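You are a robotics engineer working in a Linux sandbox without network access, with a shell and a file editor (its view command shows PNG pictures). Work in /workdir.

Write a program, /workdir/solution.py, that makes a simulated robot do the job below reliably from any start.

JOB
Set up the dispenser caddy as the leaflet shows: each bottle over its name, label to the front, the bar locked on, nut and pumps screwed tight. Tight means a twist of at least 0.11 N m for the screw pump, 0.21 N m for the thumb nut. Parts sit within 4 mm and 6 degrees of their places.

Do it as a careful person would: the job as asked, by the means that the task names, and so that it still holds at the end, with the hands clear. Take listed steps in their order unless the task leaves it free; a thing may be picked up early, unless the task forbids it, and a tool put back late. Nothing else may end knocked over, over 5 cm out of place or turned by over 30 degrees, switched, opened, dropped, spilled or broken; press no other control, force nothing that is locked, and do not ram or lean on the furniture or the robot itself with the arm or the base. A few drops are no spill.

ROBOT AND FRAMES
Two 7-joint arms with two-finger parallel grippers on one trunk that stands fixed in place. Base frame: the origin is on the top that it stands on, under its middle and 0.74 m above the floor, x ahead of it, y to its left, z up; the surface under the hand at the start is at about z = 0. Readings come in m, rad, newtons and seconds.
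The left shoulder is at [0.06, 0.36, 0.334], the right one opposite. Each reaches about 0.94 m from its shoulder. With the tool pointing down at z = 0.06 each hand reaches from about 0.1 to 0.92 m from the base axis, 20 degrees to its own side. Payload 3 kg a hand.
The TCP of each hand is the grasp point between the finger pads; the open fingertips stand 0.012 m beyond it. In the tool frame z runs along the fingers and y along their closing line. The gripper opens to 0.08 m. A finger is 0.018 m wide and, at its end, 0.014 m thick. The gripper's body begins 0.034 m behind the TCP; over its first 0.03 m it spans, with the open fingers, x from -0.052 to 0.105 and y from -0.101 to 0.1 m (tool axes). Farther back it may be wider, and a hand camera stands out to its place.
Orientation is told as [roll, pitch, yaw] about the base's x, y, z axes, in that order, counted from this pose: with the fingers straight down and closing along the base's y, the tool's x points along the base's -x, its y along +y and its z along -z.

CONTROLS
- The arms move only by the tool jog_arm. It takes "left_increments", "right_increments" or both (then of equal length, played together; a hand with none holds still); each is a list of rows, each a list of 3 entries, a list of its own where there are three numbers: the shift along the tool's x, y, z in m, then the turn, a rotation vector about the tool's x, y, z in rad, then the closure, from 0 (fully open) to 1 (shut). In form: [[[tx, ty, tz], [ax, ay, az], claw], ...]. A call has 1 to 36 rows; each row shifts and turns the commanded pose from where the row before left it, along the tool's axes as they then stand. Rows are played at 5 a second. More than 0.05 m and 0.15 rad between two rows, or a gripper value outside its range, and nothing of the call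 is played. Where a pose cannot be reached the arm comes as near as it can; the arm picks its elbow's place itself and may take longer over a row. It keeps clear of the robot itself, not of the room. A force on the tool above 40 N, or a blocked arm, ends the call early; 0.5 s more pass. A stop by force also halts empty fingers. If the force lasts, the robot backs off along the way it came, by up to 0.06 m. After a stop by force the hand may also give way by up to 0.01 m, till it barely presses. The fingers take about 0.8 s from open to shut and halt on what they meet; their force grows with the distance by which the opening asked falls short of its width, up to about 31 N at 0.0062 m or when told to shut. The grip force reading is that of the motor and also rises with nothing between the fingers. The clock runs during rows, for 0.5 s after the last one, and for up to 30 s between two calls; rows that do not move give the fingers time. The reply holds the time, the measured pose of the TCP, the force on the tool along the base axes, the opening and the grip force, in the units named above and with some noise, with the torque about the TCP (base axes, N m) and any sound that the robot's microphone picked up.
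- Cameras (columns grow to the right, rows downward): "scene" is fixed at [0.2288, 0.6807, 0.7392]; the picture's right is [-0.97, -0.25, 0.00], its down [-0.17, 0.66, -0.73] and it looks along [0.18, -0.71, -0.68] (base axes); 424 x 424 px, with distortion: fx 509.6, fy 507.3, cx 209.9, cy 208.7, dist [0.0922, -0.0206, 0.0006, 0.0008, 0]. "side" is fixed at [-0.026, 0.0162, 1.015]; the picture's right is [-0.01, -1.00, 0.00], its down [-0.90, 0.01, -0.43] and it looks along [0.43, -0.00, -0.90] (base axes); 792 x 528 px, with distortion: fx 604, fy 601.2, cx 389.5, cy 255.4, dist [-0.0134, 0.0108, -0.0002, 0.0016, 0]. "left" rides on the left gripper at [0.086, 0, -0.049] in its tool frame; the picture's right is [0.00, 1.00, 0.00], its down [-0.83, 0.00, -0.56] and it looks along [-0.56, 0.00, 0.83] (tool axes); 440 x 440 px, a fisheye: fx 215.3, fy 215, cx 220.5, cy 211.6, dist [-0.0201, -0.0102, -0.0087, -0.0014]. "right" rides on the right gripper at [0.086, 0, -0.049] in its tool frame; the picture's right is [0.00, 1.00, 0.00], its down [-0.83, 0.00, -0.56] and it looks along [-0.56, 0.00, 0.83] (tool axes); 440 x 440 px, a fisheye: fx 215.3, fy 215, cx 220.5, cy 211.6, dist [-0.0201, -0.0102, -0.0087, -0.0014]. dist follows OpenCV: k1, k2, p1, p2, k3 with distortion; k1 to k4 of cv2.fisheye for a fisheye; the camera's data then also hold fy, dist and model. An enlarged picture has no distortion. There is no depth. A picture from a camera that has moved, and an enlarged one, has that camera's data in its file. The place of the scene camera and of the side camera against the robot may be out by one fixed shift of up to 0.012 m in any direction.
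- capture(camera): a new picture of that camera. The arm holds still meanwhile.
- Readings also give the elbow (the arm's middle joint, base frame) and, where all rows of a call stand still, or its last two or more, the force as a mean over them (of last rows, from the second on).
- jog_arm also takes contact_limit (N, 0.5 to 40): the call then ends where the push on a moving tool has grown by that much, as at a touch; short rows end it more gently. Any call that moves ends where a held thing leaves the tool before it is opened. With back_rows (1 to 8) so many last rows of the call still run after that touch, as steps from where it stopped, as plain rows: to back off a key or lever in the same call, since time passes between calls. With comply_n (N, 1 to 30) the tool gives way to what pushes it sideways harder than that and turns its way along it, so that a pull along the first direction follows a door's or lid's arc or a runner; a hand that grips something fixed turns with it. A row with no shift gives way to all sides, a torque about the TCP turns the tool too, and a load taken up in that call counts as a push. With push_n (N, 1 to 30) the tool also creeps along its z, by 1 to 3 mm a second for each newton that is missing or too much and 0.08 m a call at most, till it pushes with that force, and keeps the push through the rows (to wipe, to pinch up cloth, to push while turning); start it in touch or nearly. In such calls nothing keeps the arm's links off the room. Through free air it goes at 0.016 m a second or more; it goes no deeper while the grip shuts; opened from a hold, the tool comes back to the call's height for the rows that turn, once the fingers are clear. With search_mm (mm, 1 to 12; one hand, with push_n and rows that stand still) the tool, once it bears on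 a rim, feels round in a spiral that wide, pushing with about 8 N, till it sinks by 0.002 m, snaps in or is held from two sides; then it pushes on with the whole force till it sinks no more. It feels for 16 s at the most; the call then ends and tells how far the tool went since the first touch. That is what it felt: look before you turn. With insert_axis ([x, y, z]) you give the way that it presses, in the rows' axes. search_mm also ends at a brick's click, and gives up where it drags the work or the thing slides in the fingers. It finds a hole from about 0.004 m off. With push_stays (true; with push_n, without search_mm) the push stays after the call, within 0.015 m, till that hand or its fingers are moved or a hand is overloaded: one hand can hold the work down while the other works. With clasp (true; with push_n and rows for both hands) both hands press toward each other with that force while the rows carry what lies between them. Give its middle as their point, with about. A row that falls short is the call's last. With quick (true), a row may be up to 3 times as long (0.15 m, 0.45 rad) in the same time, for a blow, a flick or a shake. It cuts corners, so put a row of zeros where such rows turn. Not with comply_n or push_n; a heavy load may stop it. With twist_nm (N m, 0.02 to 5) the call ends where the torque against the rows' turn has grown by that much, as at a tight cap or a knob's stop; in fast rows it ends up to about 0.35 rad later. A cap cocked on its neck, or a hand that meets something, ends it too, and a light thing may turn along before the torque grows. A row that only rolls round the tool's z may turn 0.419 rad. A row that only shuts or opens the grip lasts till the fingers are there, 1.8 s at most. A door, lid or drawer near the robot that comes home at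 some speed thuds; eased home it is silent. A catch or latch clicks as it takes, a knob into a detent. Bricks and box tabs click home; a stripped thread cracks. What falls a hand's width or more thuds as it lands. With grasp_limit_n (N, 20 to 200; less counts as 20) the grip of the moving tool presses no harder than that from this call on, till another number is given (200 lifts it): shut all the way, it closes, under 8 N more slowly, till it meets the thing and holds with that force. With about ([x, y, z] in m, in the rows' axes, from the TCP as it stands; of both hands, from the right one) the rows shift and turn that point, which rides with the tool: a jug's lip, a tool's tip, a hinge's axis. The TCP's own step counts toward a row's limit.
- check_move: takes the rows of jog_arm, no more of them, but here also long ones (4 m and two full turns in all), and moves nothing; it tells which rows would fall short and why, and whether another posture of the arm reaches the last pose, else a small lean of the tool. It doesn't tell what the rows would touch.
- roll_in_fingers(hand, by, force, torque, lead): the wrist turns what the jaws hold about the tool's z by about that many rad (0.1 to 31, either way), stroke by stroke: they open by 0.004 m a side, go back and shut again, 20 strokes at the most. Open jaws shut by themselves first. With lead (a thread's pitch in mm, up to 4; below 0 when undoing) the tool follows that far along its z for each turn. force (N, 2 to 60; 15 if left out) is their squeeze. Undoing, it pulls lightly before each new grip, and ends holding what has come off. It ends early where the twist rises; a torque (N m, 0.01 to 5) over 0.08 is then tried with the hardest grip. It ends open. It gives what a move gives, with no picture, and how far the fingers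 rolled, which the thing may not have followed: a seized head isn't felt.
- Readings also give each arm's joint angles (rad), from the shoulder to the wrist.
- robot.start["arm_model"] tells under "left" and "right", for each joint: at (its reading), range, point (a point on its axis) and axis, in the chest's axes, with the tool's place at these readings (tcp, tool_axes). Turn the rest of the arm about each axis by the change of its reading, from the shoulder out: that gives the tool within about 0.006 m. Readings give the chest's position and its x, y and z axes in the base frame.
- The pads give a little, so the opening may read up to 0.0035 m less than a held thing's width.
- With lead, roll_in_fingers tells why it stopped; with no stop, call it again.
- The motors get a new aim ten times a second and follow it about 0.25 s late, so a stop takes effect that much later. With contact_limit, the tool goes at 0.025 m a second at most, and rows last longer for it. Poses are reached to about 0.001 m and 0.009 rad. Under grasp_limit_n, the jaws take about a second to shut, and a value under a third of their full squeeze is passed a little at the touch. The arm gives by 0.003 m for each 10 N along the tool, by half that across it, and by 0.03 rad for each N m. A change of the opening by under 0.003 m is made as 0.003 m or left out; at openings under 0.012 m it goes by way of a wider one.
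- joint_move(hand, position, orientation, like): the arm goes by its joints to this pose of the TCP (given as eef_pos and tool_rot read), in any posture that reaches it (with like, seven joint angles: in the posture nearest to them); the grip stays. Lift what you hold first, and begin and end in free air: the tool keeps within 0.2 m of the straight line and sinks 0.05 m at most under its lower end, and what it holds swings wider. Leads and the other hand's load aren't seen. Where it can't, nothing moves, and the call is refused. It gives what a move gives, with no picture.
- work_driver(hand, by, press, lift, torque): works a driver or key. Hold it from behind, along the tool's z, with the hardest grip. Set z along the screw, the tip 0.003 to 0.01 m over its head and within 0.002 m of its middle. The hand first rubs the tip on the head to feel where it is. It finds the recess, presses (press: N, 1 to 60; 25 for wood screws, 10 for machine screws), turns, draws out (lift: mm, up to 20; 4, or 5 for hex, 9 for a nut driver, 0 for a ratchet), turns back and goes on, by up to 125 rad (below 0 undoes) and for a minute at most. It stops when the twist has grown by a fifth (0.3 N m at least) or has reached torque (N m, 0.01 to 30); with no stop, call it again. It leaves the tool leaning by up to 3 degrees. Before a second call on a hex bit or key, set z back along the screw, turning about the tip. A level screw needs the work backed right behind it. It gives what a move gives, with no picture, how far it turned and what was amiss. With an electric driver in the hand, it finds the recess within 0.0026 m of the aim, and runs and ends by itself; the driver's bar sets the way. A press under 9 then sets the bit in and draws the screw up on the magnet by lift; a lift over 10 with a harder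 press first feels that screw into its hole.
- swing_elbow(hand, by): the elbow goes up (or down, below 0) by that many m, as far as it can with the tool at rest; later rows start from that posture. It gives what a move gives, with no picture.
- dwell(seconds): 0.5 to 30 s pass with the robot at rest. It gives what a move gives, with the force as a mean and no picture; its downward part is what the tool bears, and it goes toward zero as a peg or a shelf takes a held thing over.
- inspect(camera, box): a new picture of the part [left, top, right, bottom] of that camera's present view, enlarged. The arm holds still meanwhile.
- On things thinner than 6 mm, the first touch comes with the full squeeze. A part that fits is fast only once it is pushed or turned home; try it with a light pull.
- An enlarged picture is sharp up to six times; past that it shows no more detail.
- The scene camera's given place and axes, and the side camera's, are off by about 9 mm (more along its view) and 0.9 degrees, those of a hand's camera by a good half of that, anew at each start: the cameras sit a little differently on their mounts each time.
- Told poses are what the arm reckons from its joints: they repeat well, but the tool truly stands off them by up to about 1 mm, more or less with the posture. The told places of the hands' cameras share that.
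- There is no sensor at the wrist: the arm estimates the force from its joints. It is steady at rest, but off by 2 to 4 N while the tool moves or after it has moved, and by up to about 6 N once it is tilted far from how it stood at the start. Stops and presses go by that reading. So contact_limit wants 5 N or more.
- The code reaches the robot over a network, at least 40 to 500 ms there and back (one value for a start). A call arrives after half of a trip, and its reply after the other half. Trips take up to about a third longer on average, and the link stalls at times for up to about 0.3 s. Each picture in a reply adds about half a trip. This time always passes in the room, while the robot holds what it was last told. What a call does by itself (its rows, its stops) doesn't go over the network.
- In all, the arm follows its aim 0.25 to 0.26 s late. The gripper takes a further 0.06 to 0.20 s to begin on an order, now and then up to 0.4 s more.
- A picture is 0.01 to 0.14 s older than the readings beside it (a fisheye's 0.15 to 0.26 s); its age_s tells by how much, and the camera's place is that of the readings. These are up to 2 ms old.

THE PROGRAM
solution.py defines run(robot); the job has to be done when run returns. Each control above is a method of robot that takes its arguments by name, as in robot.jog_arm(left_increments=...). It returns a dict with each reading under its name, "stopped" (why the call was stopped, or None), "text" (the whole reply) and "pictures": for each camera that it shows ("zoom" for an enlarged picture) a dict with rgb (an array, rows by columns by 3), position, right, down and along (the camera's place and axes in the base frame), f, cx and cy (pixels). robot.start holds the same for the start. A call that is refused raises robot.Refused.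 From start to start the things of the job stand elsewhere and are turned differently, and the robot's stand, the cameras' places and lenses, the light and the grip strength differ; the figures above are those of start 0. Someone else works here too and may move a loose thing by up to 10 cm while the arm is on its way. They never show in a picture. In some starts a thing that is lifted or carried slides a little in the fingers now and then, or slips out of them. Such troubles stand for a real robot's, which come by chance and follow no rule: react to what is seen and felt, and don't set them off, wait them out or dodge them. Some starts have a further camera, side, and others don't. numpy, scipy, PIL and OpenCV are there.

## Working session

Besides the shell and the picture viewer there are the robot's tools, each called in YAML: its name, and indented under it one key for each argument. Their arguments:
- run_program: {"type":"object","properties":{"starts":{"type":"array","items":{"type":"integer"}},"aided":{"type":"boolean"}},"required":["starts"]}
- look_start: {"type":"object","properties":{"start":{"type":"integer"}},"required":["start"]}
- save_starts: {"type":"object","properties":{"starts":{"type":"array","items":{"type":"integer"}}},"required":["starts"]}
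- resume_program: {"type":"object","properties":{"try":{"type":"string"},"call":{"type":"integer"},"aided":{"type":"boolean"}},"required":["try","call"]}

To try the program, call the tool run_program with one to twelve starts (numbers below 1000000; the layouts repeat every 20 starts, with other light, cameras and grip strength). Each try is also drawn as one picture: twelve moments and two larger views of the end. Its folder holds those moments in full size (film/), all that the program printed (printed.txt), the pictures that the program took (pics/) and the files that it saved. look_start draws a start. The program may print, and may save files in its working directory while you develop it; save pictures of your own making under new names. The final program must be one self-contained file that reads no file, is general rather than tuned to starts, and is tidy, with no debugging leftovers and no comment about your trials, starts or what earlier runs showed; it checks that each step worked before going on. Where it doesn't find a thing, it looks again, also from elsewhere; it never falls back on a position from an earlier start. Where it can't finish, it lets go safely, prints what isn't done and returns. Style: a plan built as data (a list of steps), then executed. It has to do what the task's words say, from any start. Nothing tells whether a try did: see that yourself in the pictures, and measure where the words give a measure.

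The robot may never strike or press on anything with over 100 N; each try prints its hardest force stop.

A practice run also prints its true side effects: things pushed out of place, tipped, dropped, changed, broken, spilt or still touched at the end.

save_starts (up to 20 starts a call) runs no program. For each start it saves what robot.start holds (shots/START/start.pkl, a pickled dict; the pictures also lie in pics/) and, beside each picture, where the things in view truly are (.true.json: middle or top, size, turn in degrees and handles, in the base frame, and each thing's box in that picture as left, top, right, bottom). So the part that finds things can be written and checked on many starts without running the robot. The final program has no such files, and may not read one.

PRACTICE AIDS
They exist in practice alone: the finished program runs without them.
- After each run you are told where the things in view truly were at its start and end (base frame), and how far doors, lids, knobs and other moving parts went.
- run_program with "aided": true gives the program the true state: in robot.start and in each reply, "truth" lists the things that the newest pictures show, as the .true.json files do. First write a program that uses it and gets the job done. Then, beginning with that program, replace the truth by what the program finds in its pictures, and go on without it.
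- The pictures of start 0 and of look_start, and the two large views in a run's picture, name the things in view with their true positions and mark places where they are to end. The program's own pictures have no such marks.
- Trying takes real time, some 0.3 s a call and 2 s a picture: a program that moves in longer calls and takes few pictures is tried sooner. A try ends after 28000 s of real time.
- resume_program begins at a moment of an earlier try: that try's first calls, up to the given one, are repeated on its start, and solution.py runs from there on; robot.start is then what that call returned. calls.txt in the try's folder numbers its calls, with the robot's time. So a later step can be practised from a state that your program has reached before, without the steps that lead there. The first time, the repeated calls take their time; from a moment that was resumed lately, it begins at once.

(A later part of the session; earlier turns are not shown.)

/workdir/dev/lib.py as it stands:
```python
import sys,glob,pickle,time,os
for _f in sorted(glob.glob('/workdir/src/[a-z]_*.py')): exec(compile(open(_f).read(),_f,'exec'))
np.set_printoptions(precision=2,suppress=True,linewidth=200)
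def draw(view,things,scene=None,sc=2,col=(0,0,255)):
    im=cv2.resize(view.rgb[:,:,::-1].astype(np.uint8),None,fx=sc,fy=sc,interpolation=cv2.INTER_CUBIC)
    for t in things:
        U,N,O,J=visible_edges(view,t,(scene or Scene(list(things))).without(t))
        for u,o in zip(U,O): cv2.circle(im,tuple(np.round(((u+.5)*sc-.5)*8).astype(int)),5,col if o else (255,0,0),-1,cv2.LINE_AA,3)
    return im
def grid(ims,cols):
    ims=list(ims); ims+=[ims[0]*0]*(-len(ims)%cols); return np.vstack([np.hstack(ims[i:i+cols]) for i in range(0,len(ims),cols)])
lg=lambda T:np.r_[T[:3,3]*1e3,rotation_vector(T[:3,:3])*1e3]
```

View /workdir/dev/v/a.png

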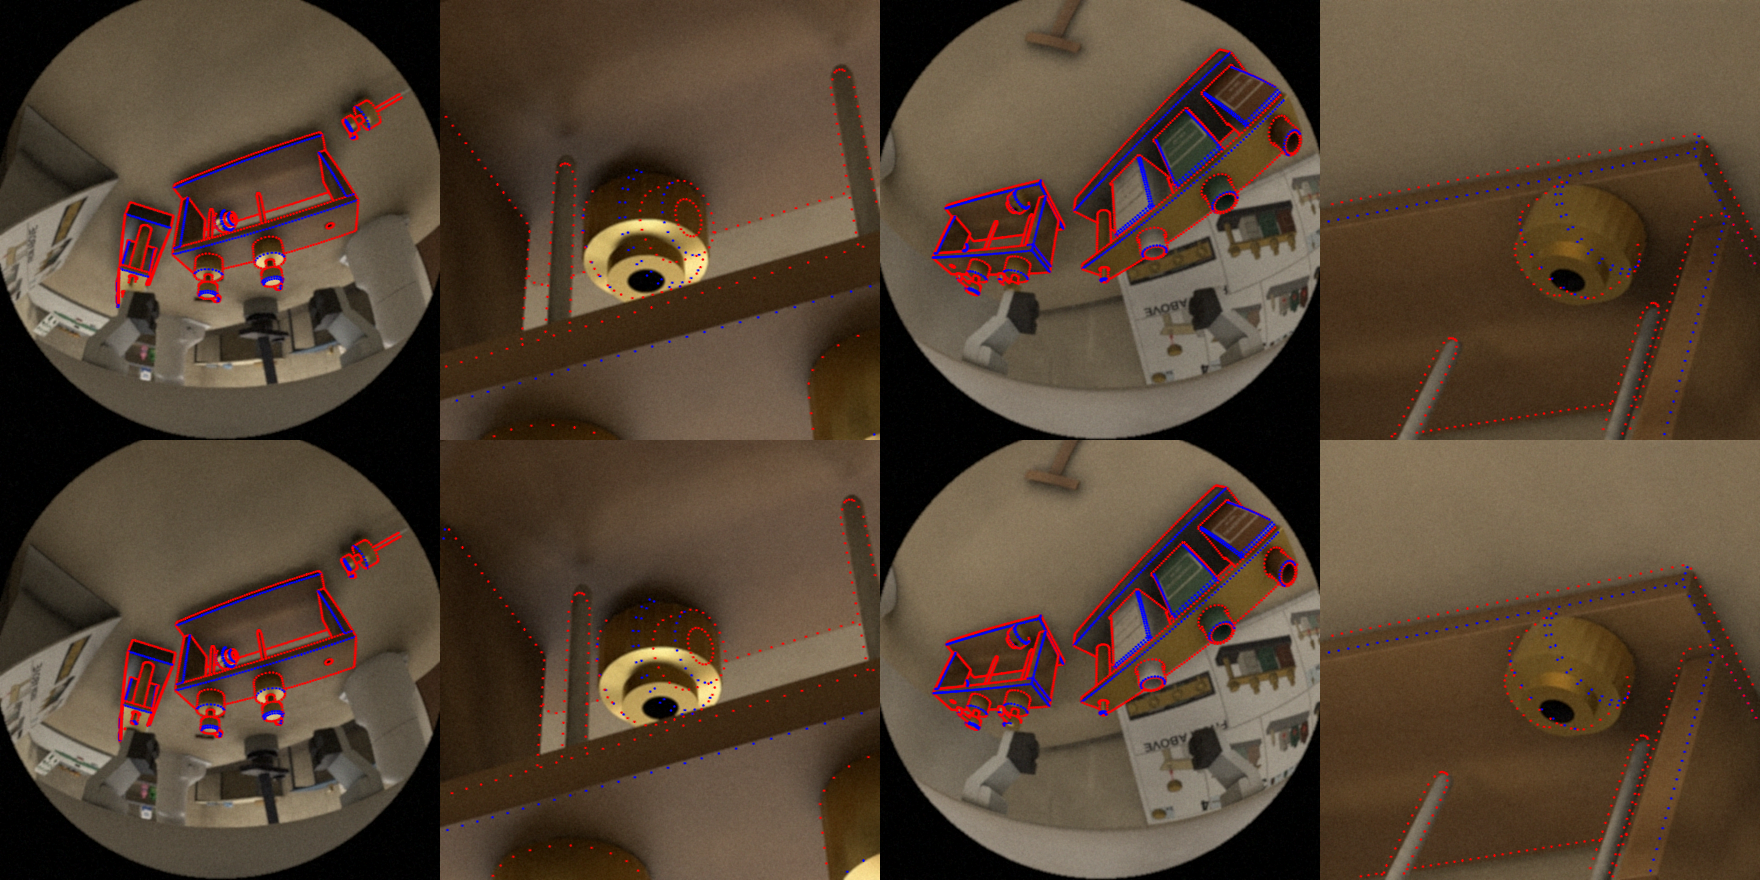

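```bash
cd /workdir/dev && cat sim.py | cut -c1-260; cat drop.py | cut -c1-260; cat drops.sh
```

```text
"""kinematic stand-in: sim.py [-m] starts"""
import sys; sys.path.insert(0,"/workdir/dev")
exec(open("/workdir/dev/lib.py").read()); from t8 import layout
RIGHT={0:-.602,2:-.602,4:-.558,7:-.718,8:-.682,10:-.502,14:-.594,15:-.606,16:-.61,17:-.566,19:-.642,13:-.606}
class Fake:
    class Refused(Exception): pass
    def __init__(s,n):
        s.start=pickle.load(open(f'/workdir/shots/{n}/start.pkl','rb')); s.calls=0
    def set(s,side,pose,q=None):
        a=s.job.rig.arms[side]; q=a.posture(pose) if q is None else q; s.calls+=1
        r={'stopped':None,'text':'',f'{side}_eef_pos':pose[:3,3],f'{side}_tool_rot':Rotation.from_matrix(pose[:3,:3]@DOWN).as_euler('xyz')}
        if q is None: 0 and print('   !no IK',side,pose[:3,3])
        else:
            r[f'{side}_joint angles']=q; P=a.linkage.forward(q)[1]; r[f'{side}_elbow']=P[3]
            s.miny=min(getattr(s,'miny',1),P[2:5,1].min()-s.job.scene.right)
        return r
    def jog_arm(s,left_increments=None,right_increments=None,**k):
        side='left' if left_increments else 'right'; a=s.job.rig.arms[side]; pose=a.pose
        for t,w,c in left_increments or right_increments: pose=pose@frame(t,rotation(w))
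        r=s.set(side,pose); w=(1-c)*.08
        if c==1: w=a.held_width if a.held else s.target
        r[f'{side}_gripper_width']=w; r['stopped']='torque' if 'twist_nm' in k and s.job.nut.goals[0].turned>37.9 else None; return r
    def joint_move(s,hand,position,orientation,like): return s.set(hand,frame(position,Rotation.from_euler('xyz',orientation).as_matrix()@DOWN),np.array(like))
    def check_move(s,**k): return dict(text='every row is in reach')
    def dwell(s,**k): return dict(stopped=None)
    def roll_in_fingers(s,hand,**k):
        p=s.job.rig.arms[hand].pose; p[2,3]=.1185; return dict(s.set(hand,p),text='rose to the torque')
class V:
    def __init__(s,a): s.eye=apply(a.pose,CAMERA); s.detail=None
swivelled=lambda t,*a:t.pose
Arm.look=lambda a,p=None:V(a)
read_label=lambda *a:True
calibrate=lambda *a:0
Scene.find_sides=lambda *a:None
class J(Job):
    def take_stock(j,views,items,slack,anew=None):
        for it in items:
            if it.pose is None: it.pose=j.truth[it]
        if j.rest.pose is None: j.rest.pose=j.rest0
    def refit(j,*a,**k): pass
    def approach(j,arm,part,grasp):
        j.rig.robot.target=part.width(grasp); return Job.approach(j,arm,part,grasp)
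    def check_all(j): j.views_of(j.caddy,2,j.arms); j.leave()
    def watch(j,part,view):
        part.pose[2,3]=max(part.pose[2,3],.108 if part.name=='pump' else .104); o=inverse(j.caddy.pose)@part.pose
        if part.name=='pump' and part.goals[0].turned>12.7: o=o@spin(.5*Z)
        return o
    def plan_stroke(j,*a):
        r=Job.plan_stroke(j,*a); j.log[-1]+=r[0].side[0]; return r
    def plan_pick(j,part,f=1):
        if f>1: j.log.append('FINE')
        t=time.time(); r=Job.plan_pick(j,part,f)
        if not r: return
        gp=hand_fits(r[0],part.pose@r[1],part.opening(r[1]),Room(j.scene)); j.log+=[f'[{gp*1e3:.1f}]']*int(gp<.003); j.log.append(f"{part.name[:4]}:{r[0].side[0]}{np.degrees(HALF-tilt_of(part.pose@r[1])):.0f}"+(f'({time.time()-t:.0f}s)' if time.time()-t>15 els
    def draw_out(j,part):
        p=part.pose; j.rig.robot.target=0; t=time.time(); Job.draw_out(j,part); j.log.append(f'DRAW{np.linalg.norm(p[:3,3]-part.pose[:3,3])*100:.0f}({time.time()-t:.0f}s)')
    def set_down(j,arm,place):
        r=Job.set_down(j,arm,place); j.placed=(arm.held,place.pose); j.log[-1]+='>'+(place.anchor.name[:4] if place.anchor else 'TABLE')+f"{np.degrees(HALF-tilt_of(arm.pose)):.0f}"; return r
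    def deliver(j,*a):
        Job.deliver(j,*a); it,P=j.placed; it.pose=P
        if it is j.nut and -.5<P[2,2]<-.1: it.pose=frame(P[:3,3]*(1,1,0)+.0148*Z,rotation(turn_onto(P[:3,2],P[:3,2]*(1,1,0)))@P[:3,:3])
def setup(n,seed=0,move=False):
    rng=np.random.default_rng(n+100*seed); rb=Fake(n); j=J(rb); rb.job=j; j.log=[]; T=layout(n); j.truth={}; j.scene.right=RIGHT.get(n,-.58); j.scene.left=.65
    names={'dispenser caddy':[j.caddy],'pump stand':[j.stand],'leaflet':[j.leaflet],'locking bar':[j.bar],'thumb nut':[j.nut],'screw pump':list(j.pumps),**{k+' bottle':[b] for k,b in j.bottles.items()}}; lie=[]
    for t in T:
        if names.get(t['name']):
            it=names[t['name']].pop()
            if t['tilt']>20: lie.append((it,t)); continue
            P=standing(0*Z,np.radians(t['yaw'])); it.pose=shifted(P,np.array(t['centre'])-apply(P,it.shape.middle))
            if abs(it.pose[2,3])<.0011: it.pose[2,3]=0
    if j.nut.pose is None: j.nut.pose=frame((.26,-.2,0))
    for it in names['screw pump']: lie.append((it,dict(centre=[.3,-.35,0])))
    j.rest.pose=j.rest0=j.bar.pose@frame((.005,0,-REST_TOP))
    for it,t in lie:
        room=Room(j.scene)
        for k in range(300):
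            if t['centre'][2]>.018 and t['centre'][2]<.03:
                rest=lying(it.shape,PUMP_ROLL*float(os.environ.get('SG',-1))); z=np.array([.33,-.944,0]); P=standing(0*Z,heading(z)-heading(rest[:3,2]))@rest; it.pose=shifted(P,(np.array(t['centre'])+rng.normal(size=3)*k*.0001-apply(P,(it.shape.low+it.shape.hi
                if room.gap(it)>-.001: break
                continue
            rest=it.rests[rng.integers(2)]; P=standing(0*Z,np.radians(t.get('yaw',0))-heading(rest[:3,0]) if k<20 and not move else rng.uniform(0,TURN))@rest; it.pose=shifted(P,(np.array(t['centre'])+rng.normal(size=3)*k*.0004-apply(P,(it.shape.low+it.shape.hi
            if room.gap(it)>.0005: break
    if move and seed%2==0: j.nut.pose=j.nut.pose@j.nut.rests[1]
    if move:
        for it in rng.choice([*j.bottles.values(),j.nut,j.caddy,j.stand][:5],2,replace=False):
            room,p0=Room(j.scene.without(it)),it.pose
            for k in range(100):
                it.pose=nudged(p0,np.r_[rng.uniform(.03,.1)*compass(rng.uniform(0,TURN)),0,0,rng.normal()*.3],it.middle)
                if room.gap(it)>.015: break
            else: it.pose=p0
    for it in j.items: j.truth[it]=it.pose; it.pose=None
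    j.rest.pose=None; return j,rb
def trial(n,seed=0,move=False):
    j,rb=setup(n,seed,move); t0=time.time(); msg='OK'
    try:
        for step in PLAN:
            for names in step.names: getattr(j,step.action.__name__)(*names)
    except Trouble as e: msg=f'TROUBLE {step.task.format(*names)[:25]}: {e}'
    print(n,msg,f'{time.time()-t0:.0f}s calls {rb.calls} wall {rb.miny:.2f}',' '.join(j.log),flush=True); return j
if __name__=='__main__':
    A=sys.argv[1:]; seed=int(A.pop(0)[2:]) if A[0].startswith('-m') else 0
    for n in map(int,A): j=trial(n,seed,seed>0)
"""drop.py KIND first count : a part is dropped somewhere on its way; can the planner go on?"""
import sys; __name__='x'; exec(open('sim.py').read())
ATTEMPTS=0 if sys.argv[1] in("bar","nut") else -2
kind,first,count=sys.argv[1],int(sys.argv[2]),int(sys.argv[3])
def dropped(seed):
    rng=np.random.default_rng(seed); n=seed%20; j,rb=setup(n); j.take_stock([],j.items,0); j.scene.back=max(t.corners[:,0].max() for t in (j.caddy,j.leaflet))
    for a in j.arms: j.rig.readings.update(rb.set(a.side,PARKING[a.side]))
    B=list(j.bottles.values()); rng.shuffle(B); done=B[:rng.integers(3)] if kind=='bottle' else B+[j.bar]*(kind!='bar')+[j.nut]*(kind=='pump')
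    for p in done: j.fit_in(p,p.goals[0].offset)
    part={'bottle':B[2],'bar':j.bar,'nut':j.nut,'pump':j.pumps[0]}[kind]; room=Room(j.scene.without(part)); p0=part.middle
    seen=[]; P0=part.pose; old=Arm.follow_load
    def fl(a):
        old(a)
        if a.held is part and lowest(part.shape,part.pose)>.02: seen.append(part.pose)
    Arm.follow_load=fl; Arm.look=lambda a,p=None:([fl(a) for _ in range(3)],V(a))[1]
    if kind=='pump':
        nm=list(POCKETS); rng.shuffle(nm); k=rng.integers(3); up=[p for p in j.pumps if tilt_of(p.pose)<.1]
        for p,name in list(zip(up,nm))[:k]: j.fit_in(p,standing((POCKETS[name],0,COLLAR_TIGHT),0))
        j.left=[n for n in nm if not any(p.name=='pump' and abs(o[0,3]-POCKETS[n])<.01 for p,o in j.fitted.items())]; part=j.pump_for(j.left[0]); room=Room(j.scene.without(part))
    j.bring(lambda:part); Arm.follow_load=old; Arm.look=lambda a,p=None:V(a); j.log=[]; part.tries=[]
    for a in j.arms: j.rig.readings.update(rb.set(a.side,PARKING[a.side]))
    Q=seen[rng.integers(len(seen))]
    for k in range(4000):
        c=apply(Q,part.shape.middle)+rng.normal(size=3)*({'bar':.008,'nut':.04}.get(kind,.03)+k*.0002)
        rest=part.rests[1]@spin(rng.integers(4)*QUARTER*Z) if kind=='bottle' else part.rests[0] if kind=='bar' else part.rests[rng.integers(min(3,len(part.rests)))]
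        P=spin((heading(Q[:3,0])+rng.normal()*(.1+k*.002) if kind=='bar' else rng.uniform(0,TURN))*Z)@rest; part.pose=shifted(P,(c-apply(P,part.shape.middle))*(1,1,0))
        inside=min(t.shape.distance(apply(inverse(t.pose),apply(part.pose,part.shape.skin))).min() for t in room.scene.things)
        if room.gap(part)>.0005 and inside>0: break
    j.truth[part]=part.pose; return j,part,room,done
if sys.argv[0]=='drop.py':
  for seed in range(first,first+count):
    j,part,room,done=dropped(seed); t0=time.time(); msg='OK'; d=f'{part.middle} z{part.pose[:3,2]} gap {room.gap(part)*1e3:.0f}'
    step=replace(PLAN[{'bottle':1,'bar':2,'nut':3,'pump':4}[kind]]); said=[]
    if kind=='bottle': step.names=sorted([(n,) for n,b in j.bottles.items() if b not in done],key=lambda n:j.bottles[n[0]] is part)
    if kind=='nut': step.action=lambda j:j.bring(lambda:part)
    if kind=='pump': step.names=[(n,) for n in j.left]; step.action=lambda j,n:j.fit_in(j.bring(lambda:j.pump_for(n)),j.necks[n].offset)
    _p=print; print=lambda *a:said.append(str(a[-1])[:40]) if a[0]!='done:' else 0
    left=carry_out(j,step); print=_p
    if said: msg=('FAIL ' if left else 'ok ')+f'{set(said)} {d}'
    print(seed,msg,f'{time.time()-t0:.0f}s',' '.join(j.log),flush=True)
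# drops.sh KIND count [first]
export SG=1 OMP_NUM_THREADS=1; cd /workdir/dev; F=${3:-0}; (timeout 570 python3 drop.py $1 $F $2 > /tmp/d1.txt 2>&1 & timeout 570 python3 drop.py $1 $((F+$2)) $2 > /tmp/d2.txt 2>&1; wait); cat /tmp/d1.txt /tmp/d2.txt > /tmp/d_$1.txt; echo "$(grep -c ' OK \| ok ' /tmp/d_$1.txt) of $(wc -l < /tmp/d_$1.txt) ok, $(grep -c DRAW /tmp/d_$1.txt) with draws"; grep -v ' OK ' /tmp/d_$1.txt | cut -c1-200
```

```bash
cd /workdir && wc -l src/*.py && ls dev | head -100 && cat build.sh
```

```text
   278 src/a_geom.py
   206 src/b_models.py
   317 src/c_vision.py
   265 src/d_find.py
   376 src/e_arm.py
   272 src/f_plan.py
   596 src/g_job.py
  2310 total
__pycache__
base.py
bench.py
bench2.py
calls.py
cls.py
col.py
col2.py
d1.py
d10.py
d11.py
d12.py
d2.py
d3.py
d4.py
d5.py
d6.py
d7.py
d8.py
d9.py
dims.py
dims2.py
dims3.py
drop.py
drops.sh
e1.py
ed.py
exp.txt
exp_search.py
exp_unstick.py
extra_pinch.txt
final_v1.py
harness.py
held.pkl
heldset.py
holes.py
hooks.py
kin.py
lab1.py
lab2.py
lab3.py
lg.sh
lib.py
mont.py
mount14.pkl
mounts.pkl
moved.py
names.py
nudges.py
nutend.py
nutturn.py
pre1.py
pre2.py
refused.py
resume.txt
runsim.sh
show.py
sim.py
src_ctx15
t1.py
t10.py
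t11.py
t12.py
t13.py
t14.py
t15.py
t16.py
t17.py
t18.py
t19.py
t19b.py
t2.py
t20.py
t21.py
t3.py
t4.py
t5.py
t6.py
t7.py
t8.py
t9.py
tq.py
trace.py
v
#!/bin/bash
# build.sh [final]
cd /workdir; cat src/[a-z]_*.py > solution.py
[ "$1" = final ] || printf "\n\nimport sys; sys.path.insert(0,'/workdir/dev'); import harness; run = harness.wrapped(globals())\n" >> solution.py
python3 -m py_compile solution.py && wc -l solution.py
```

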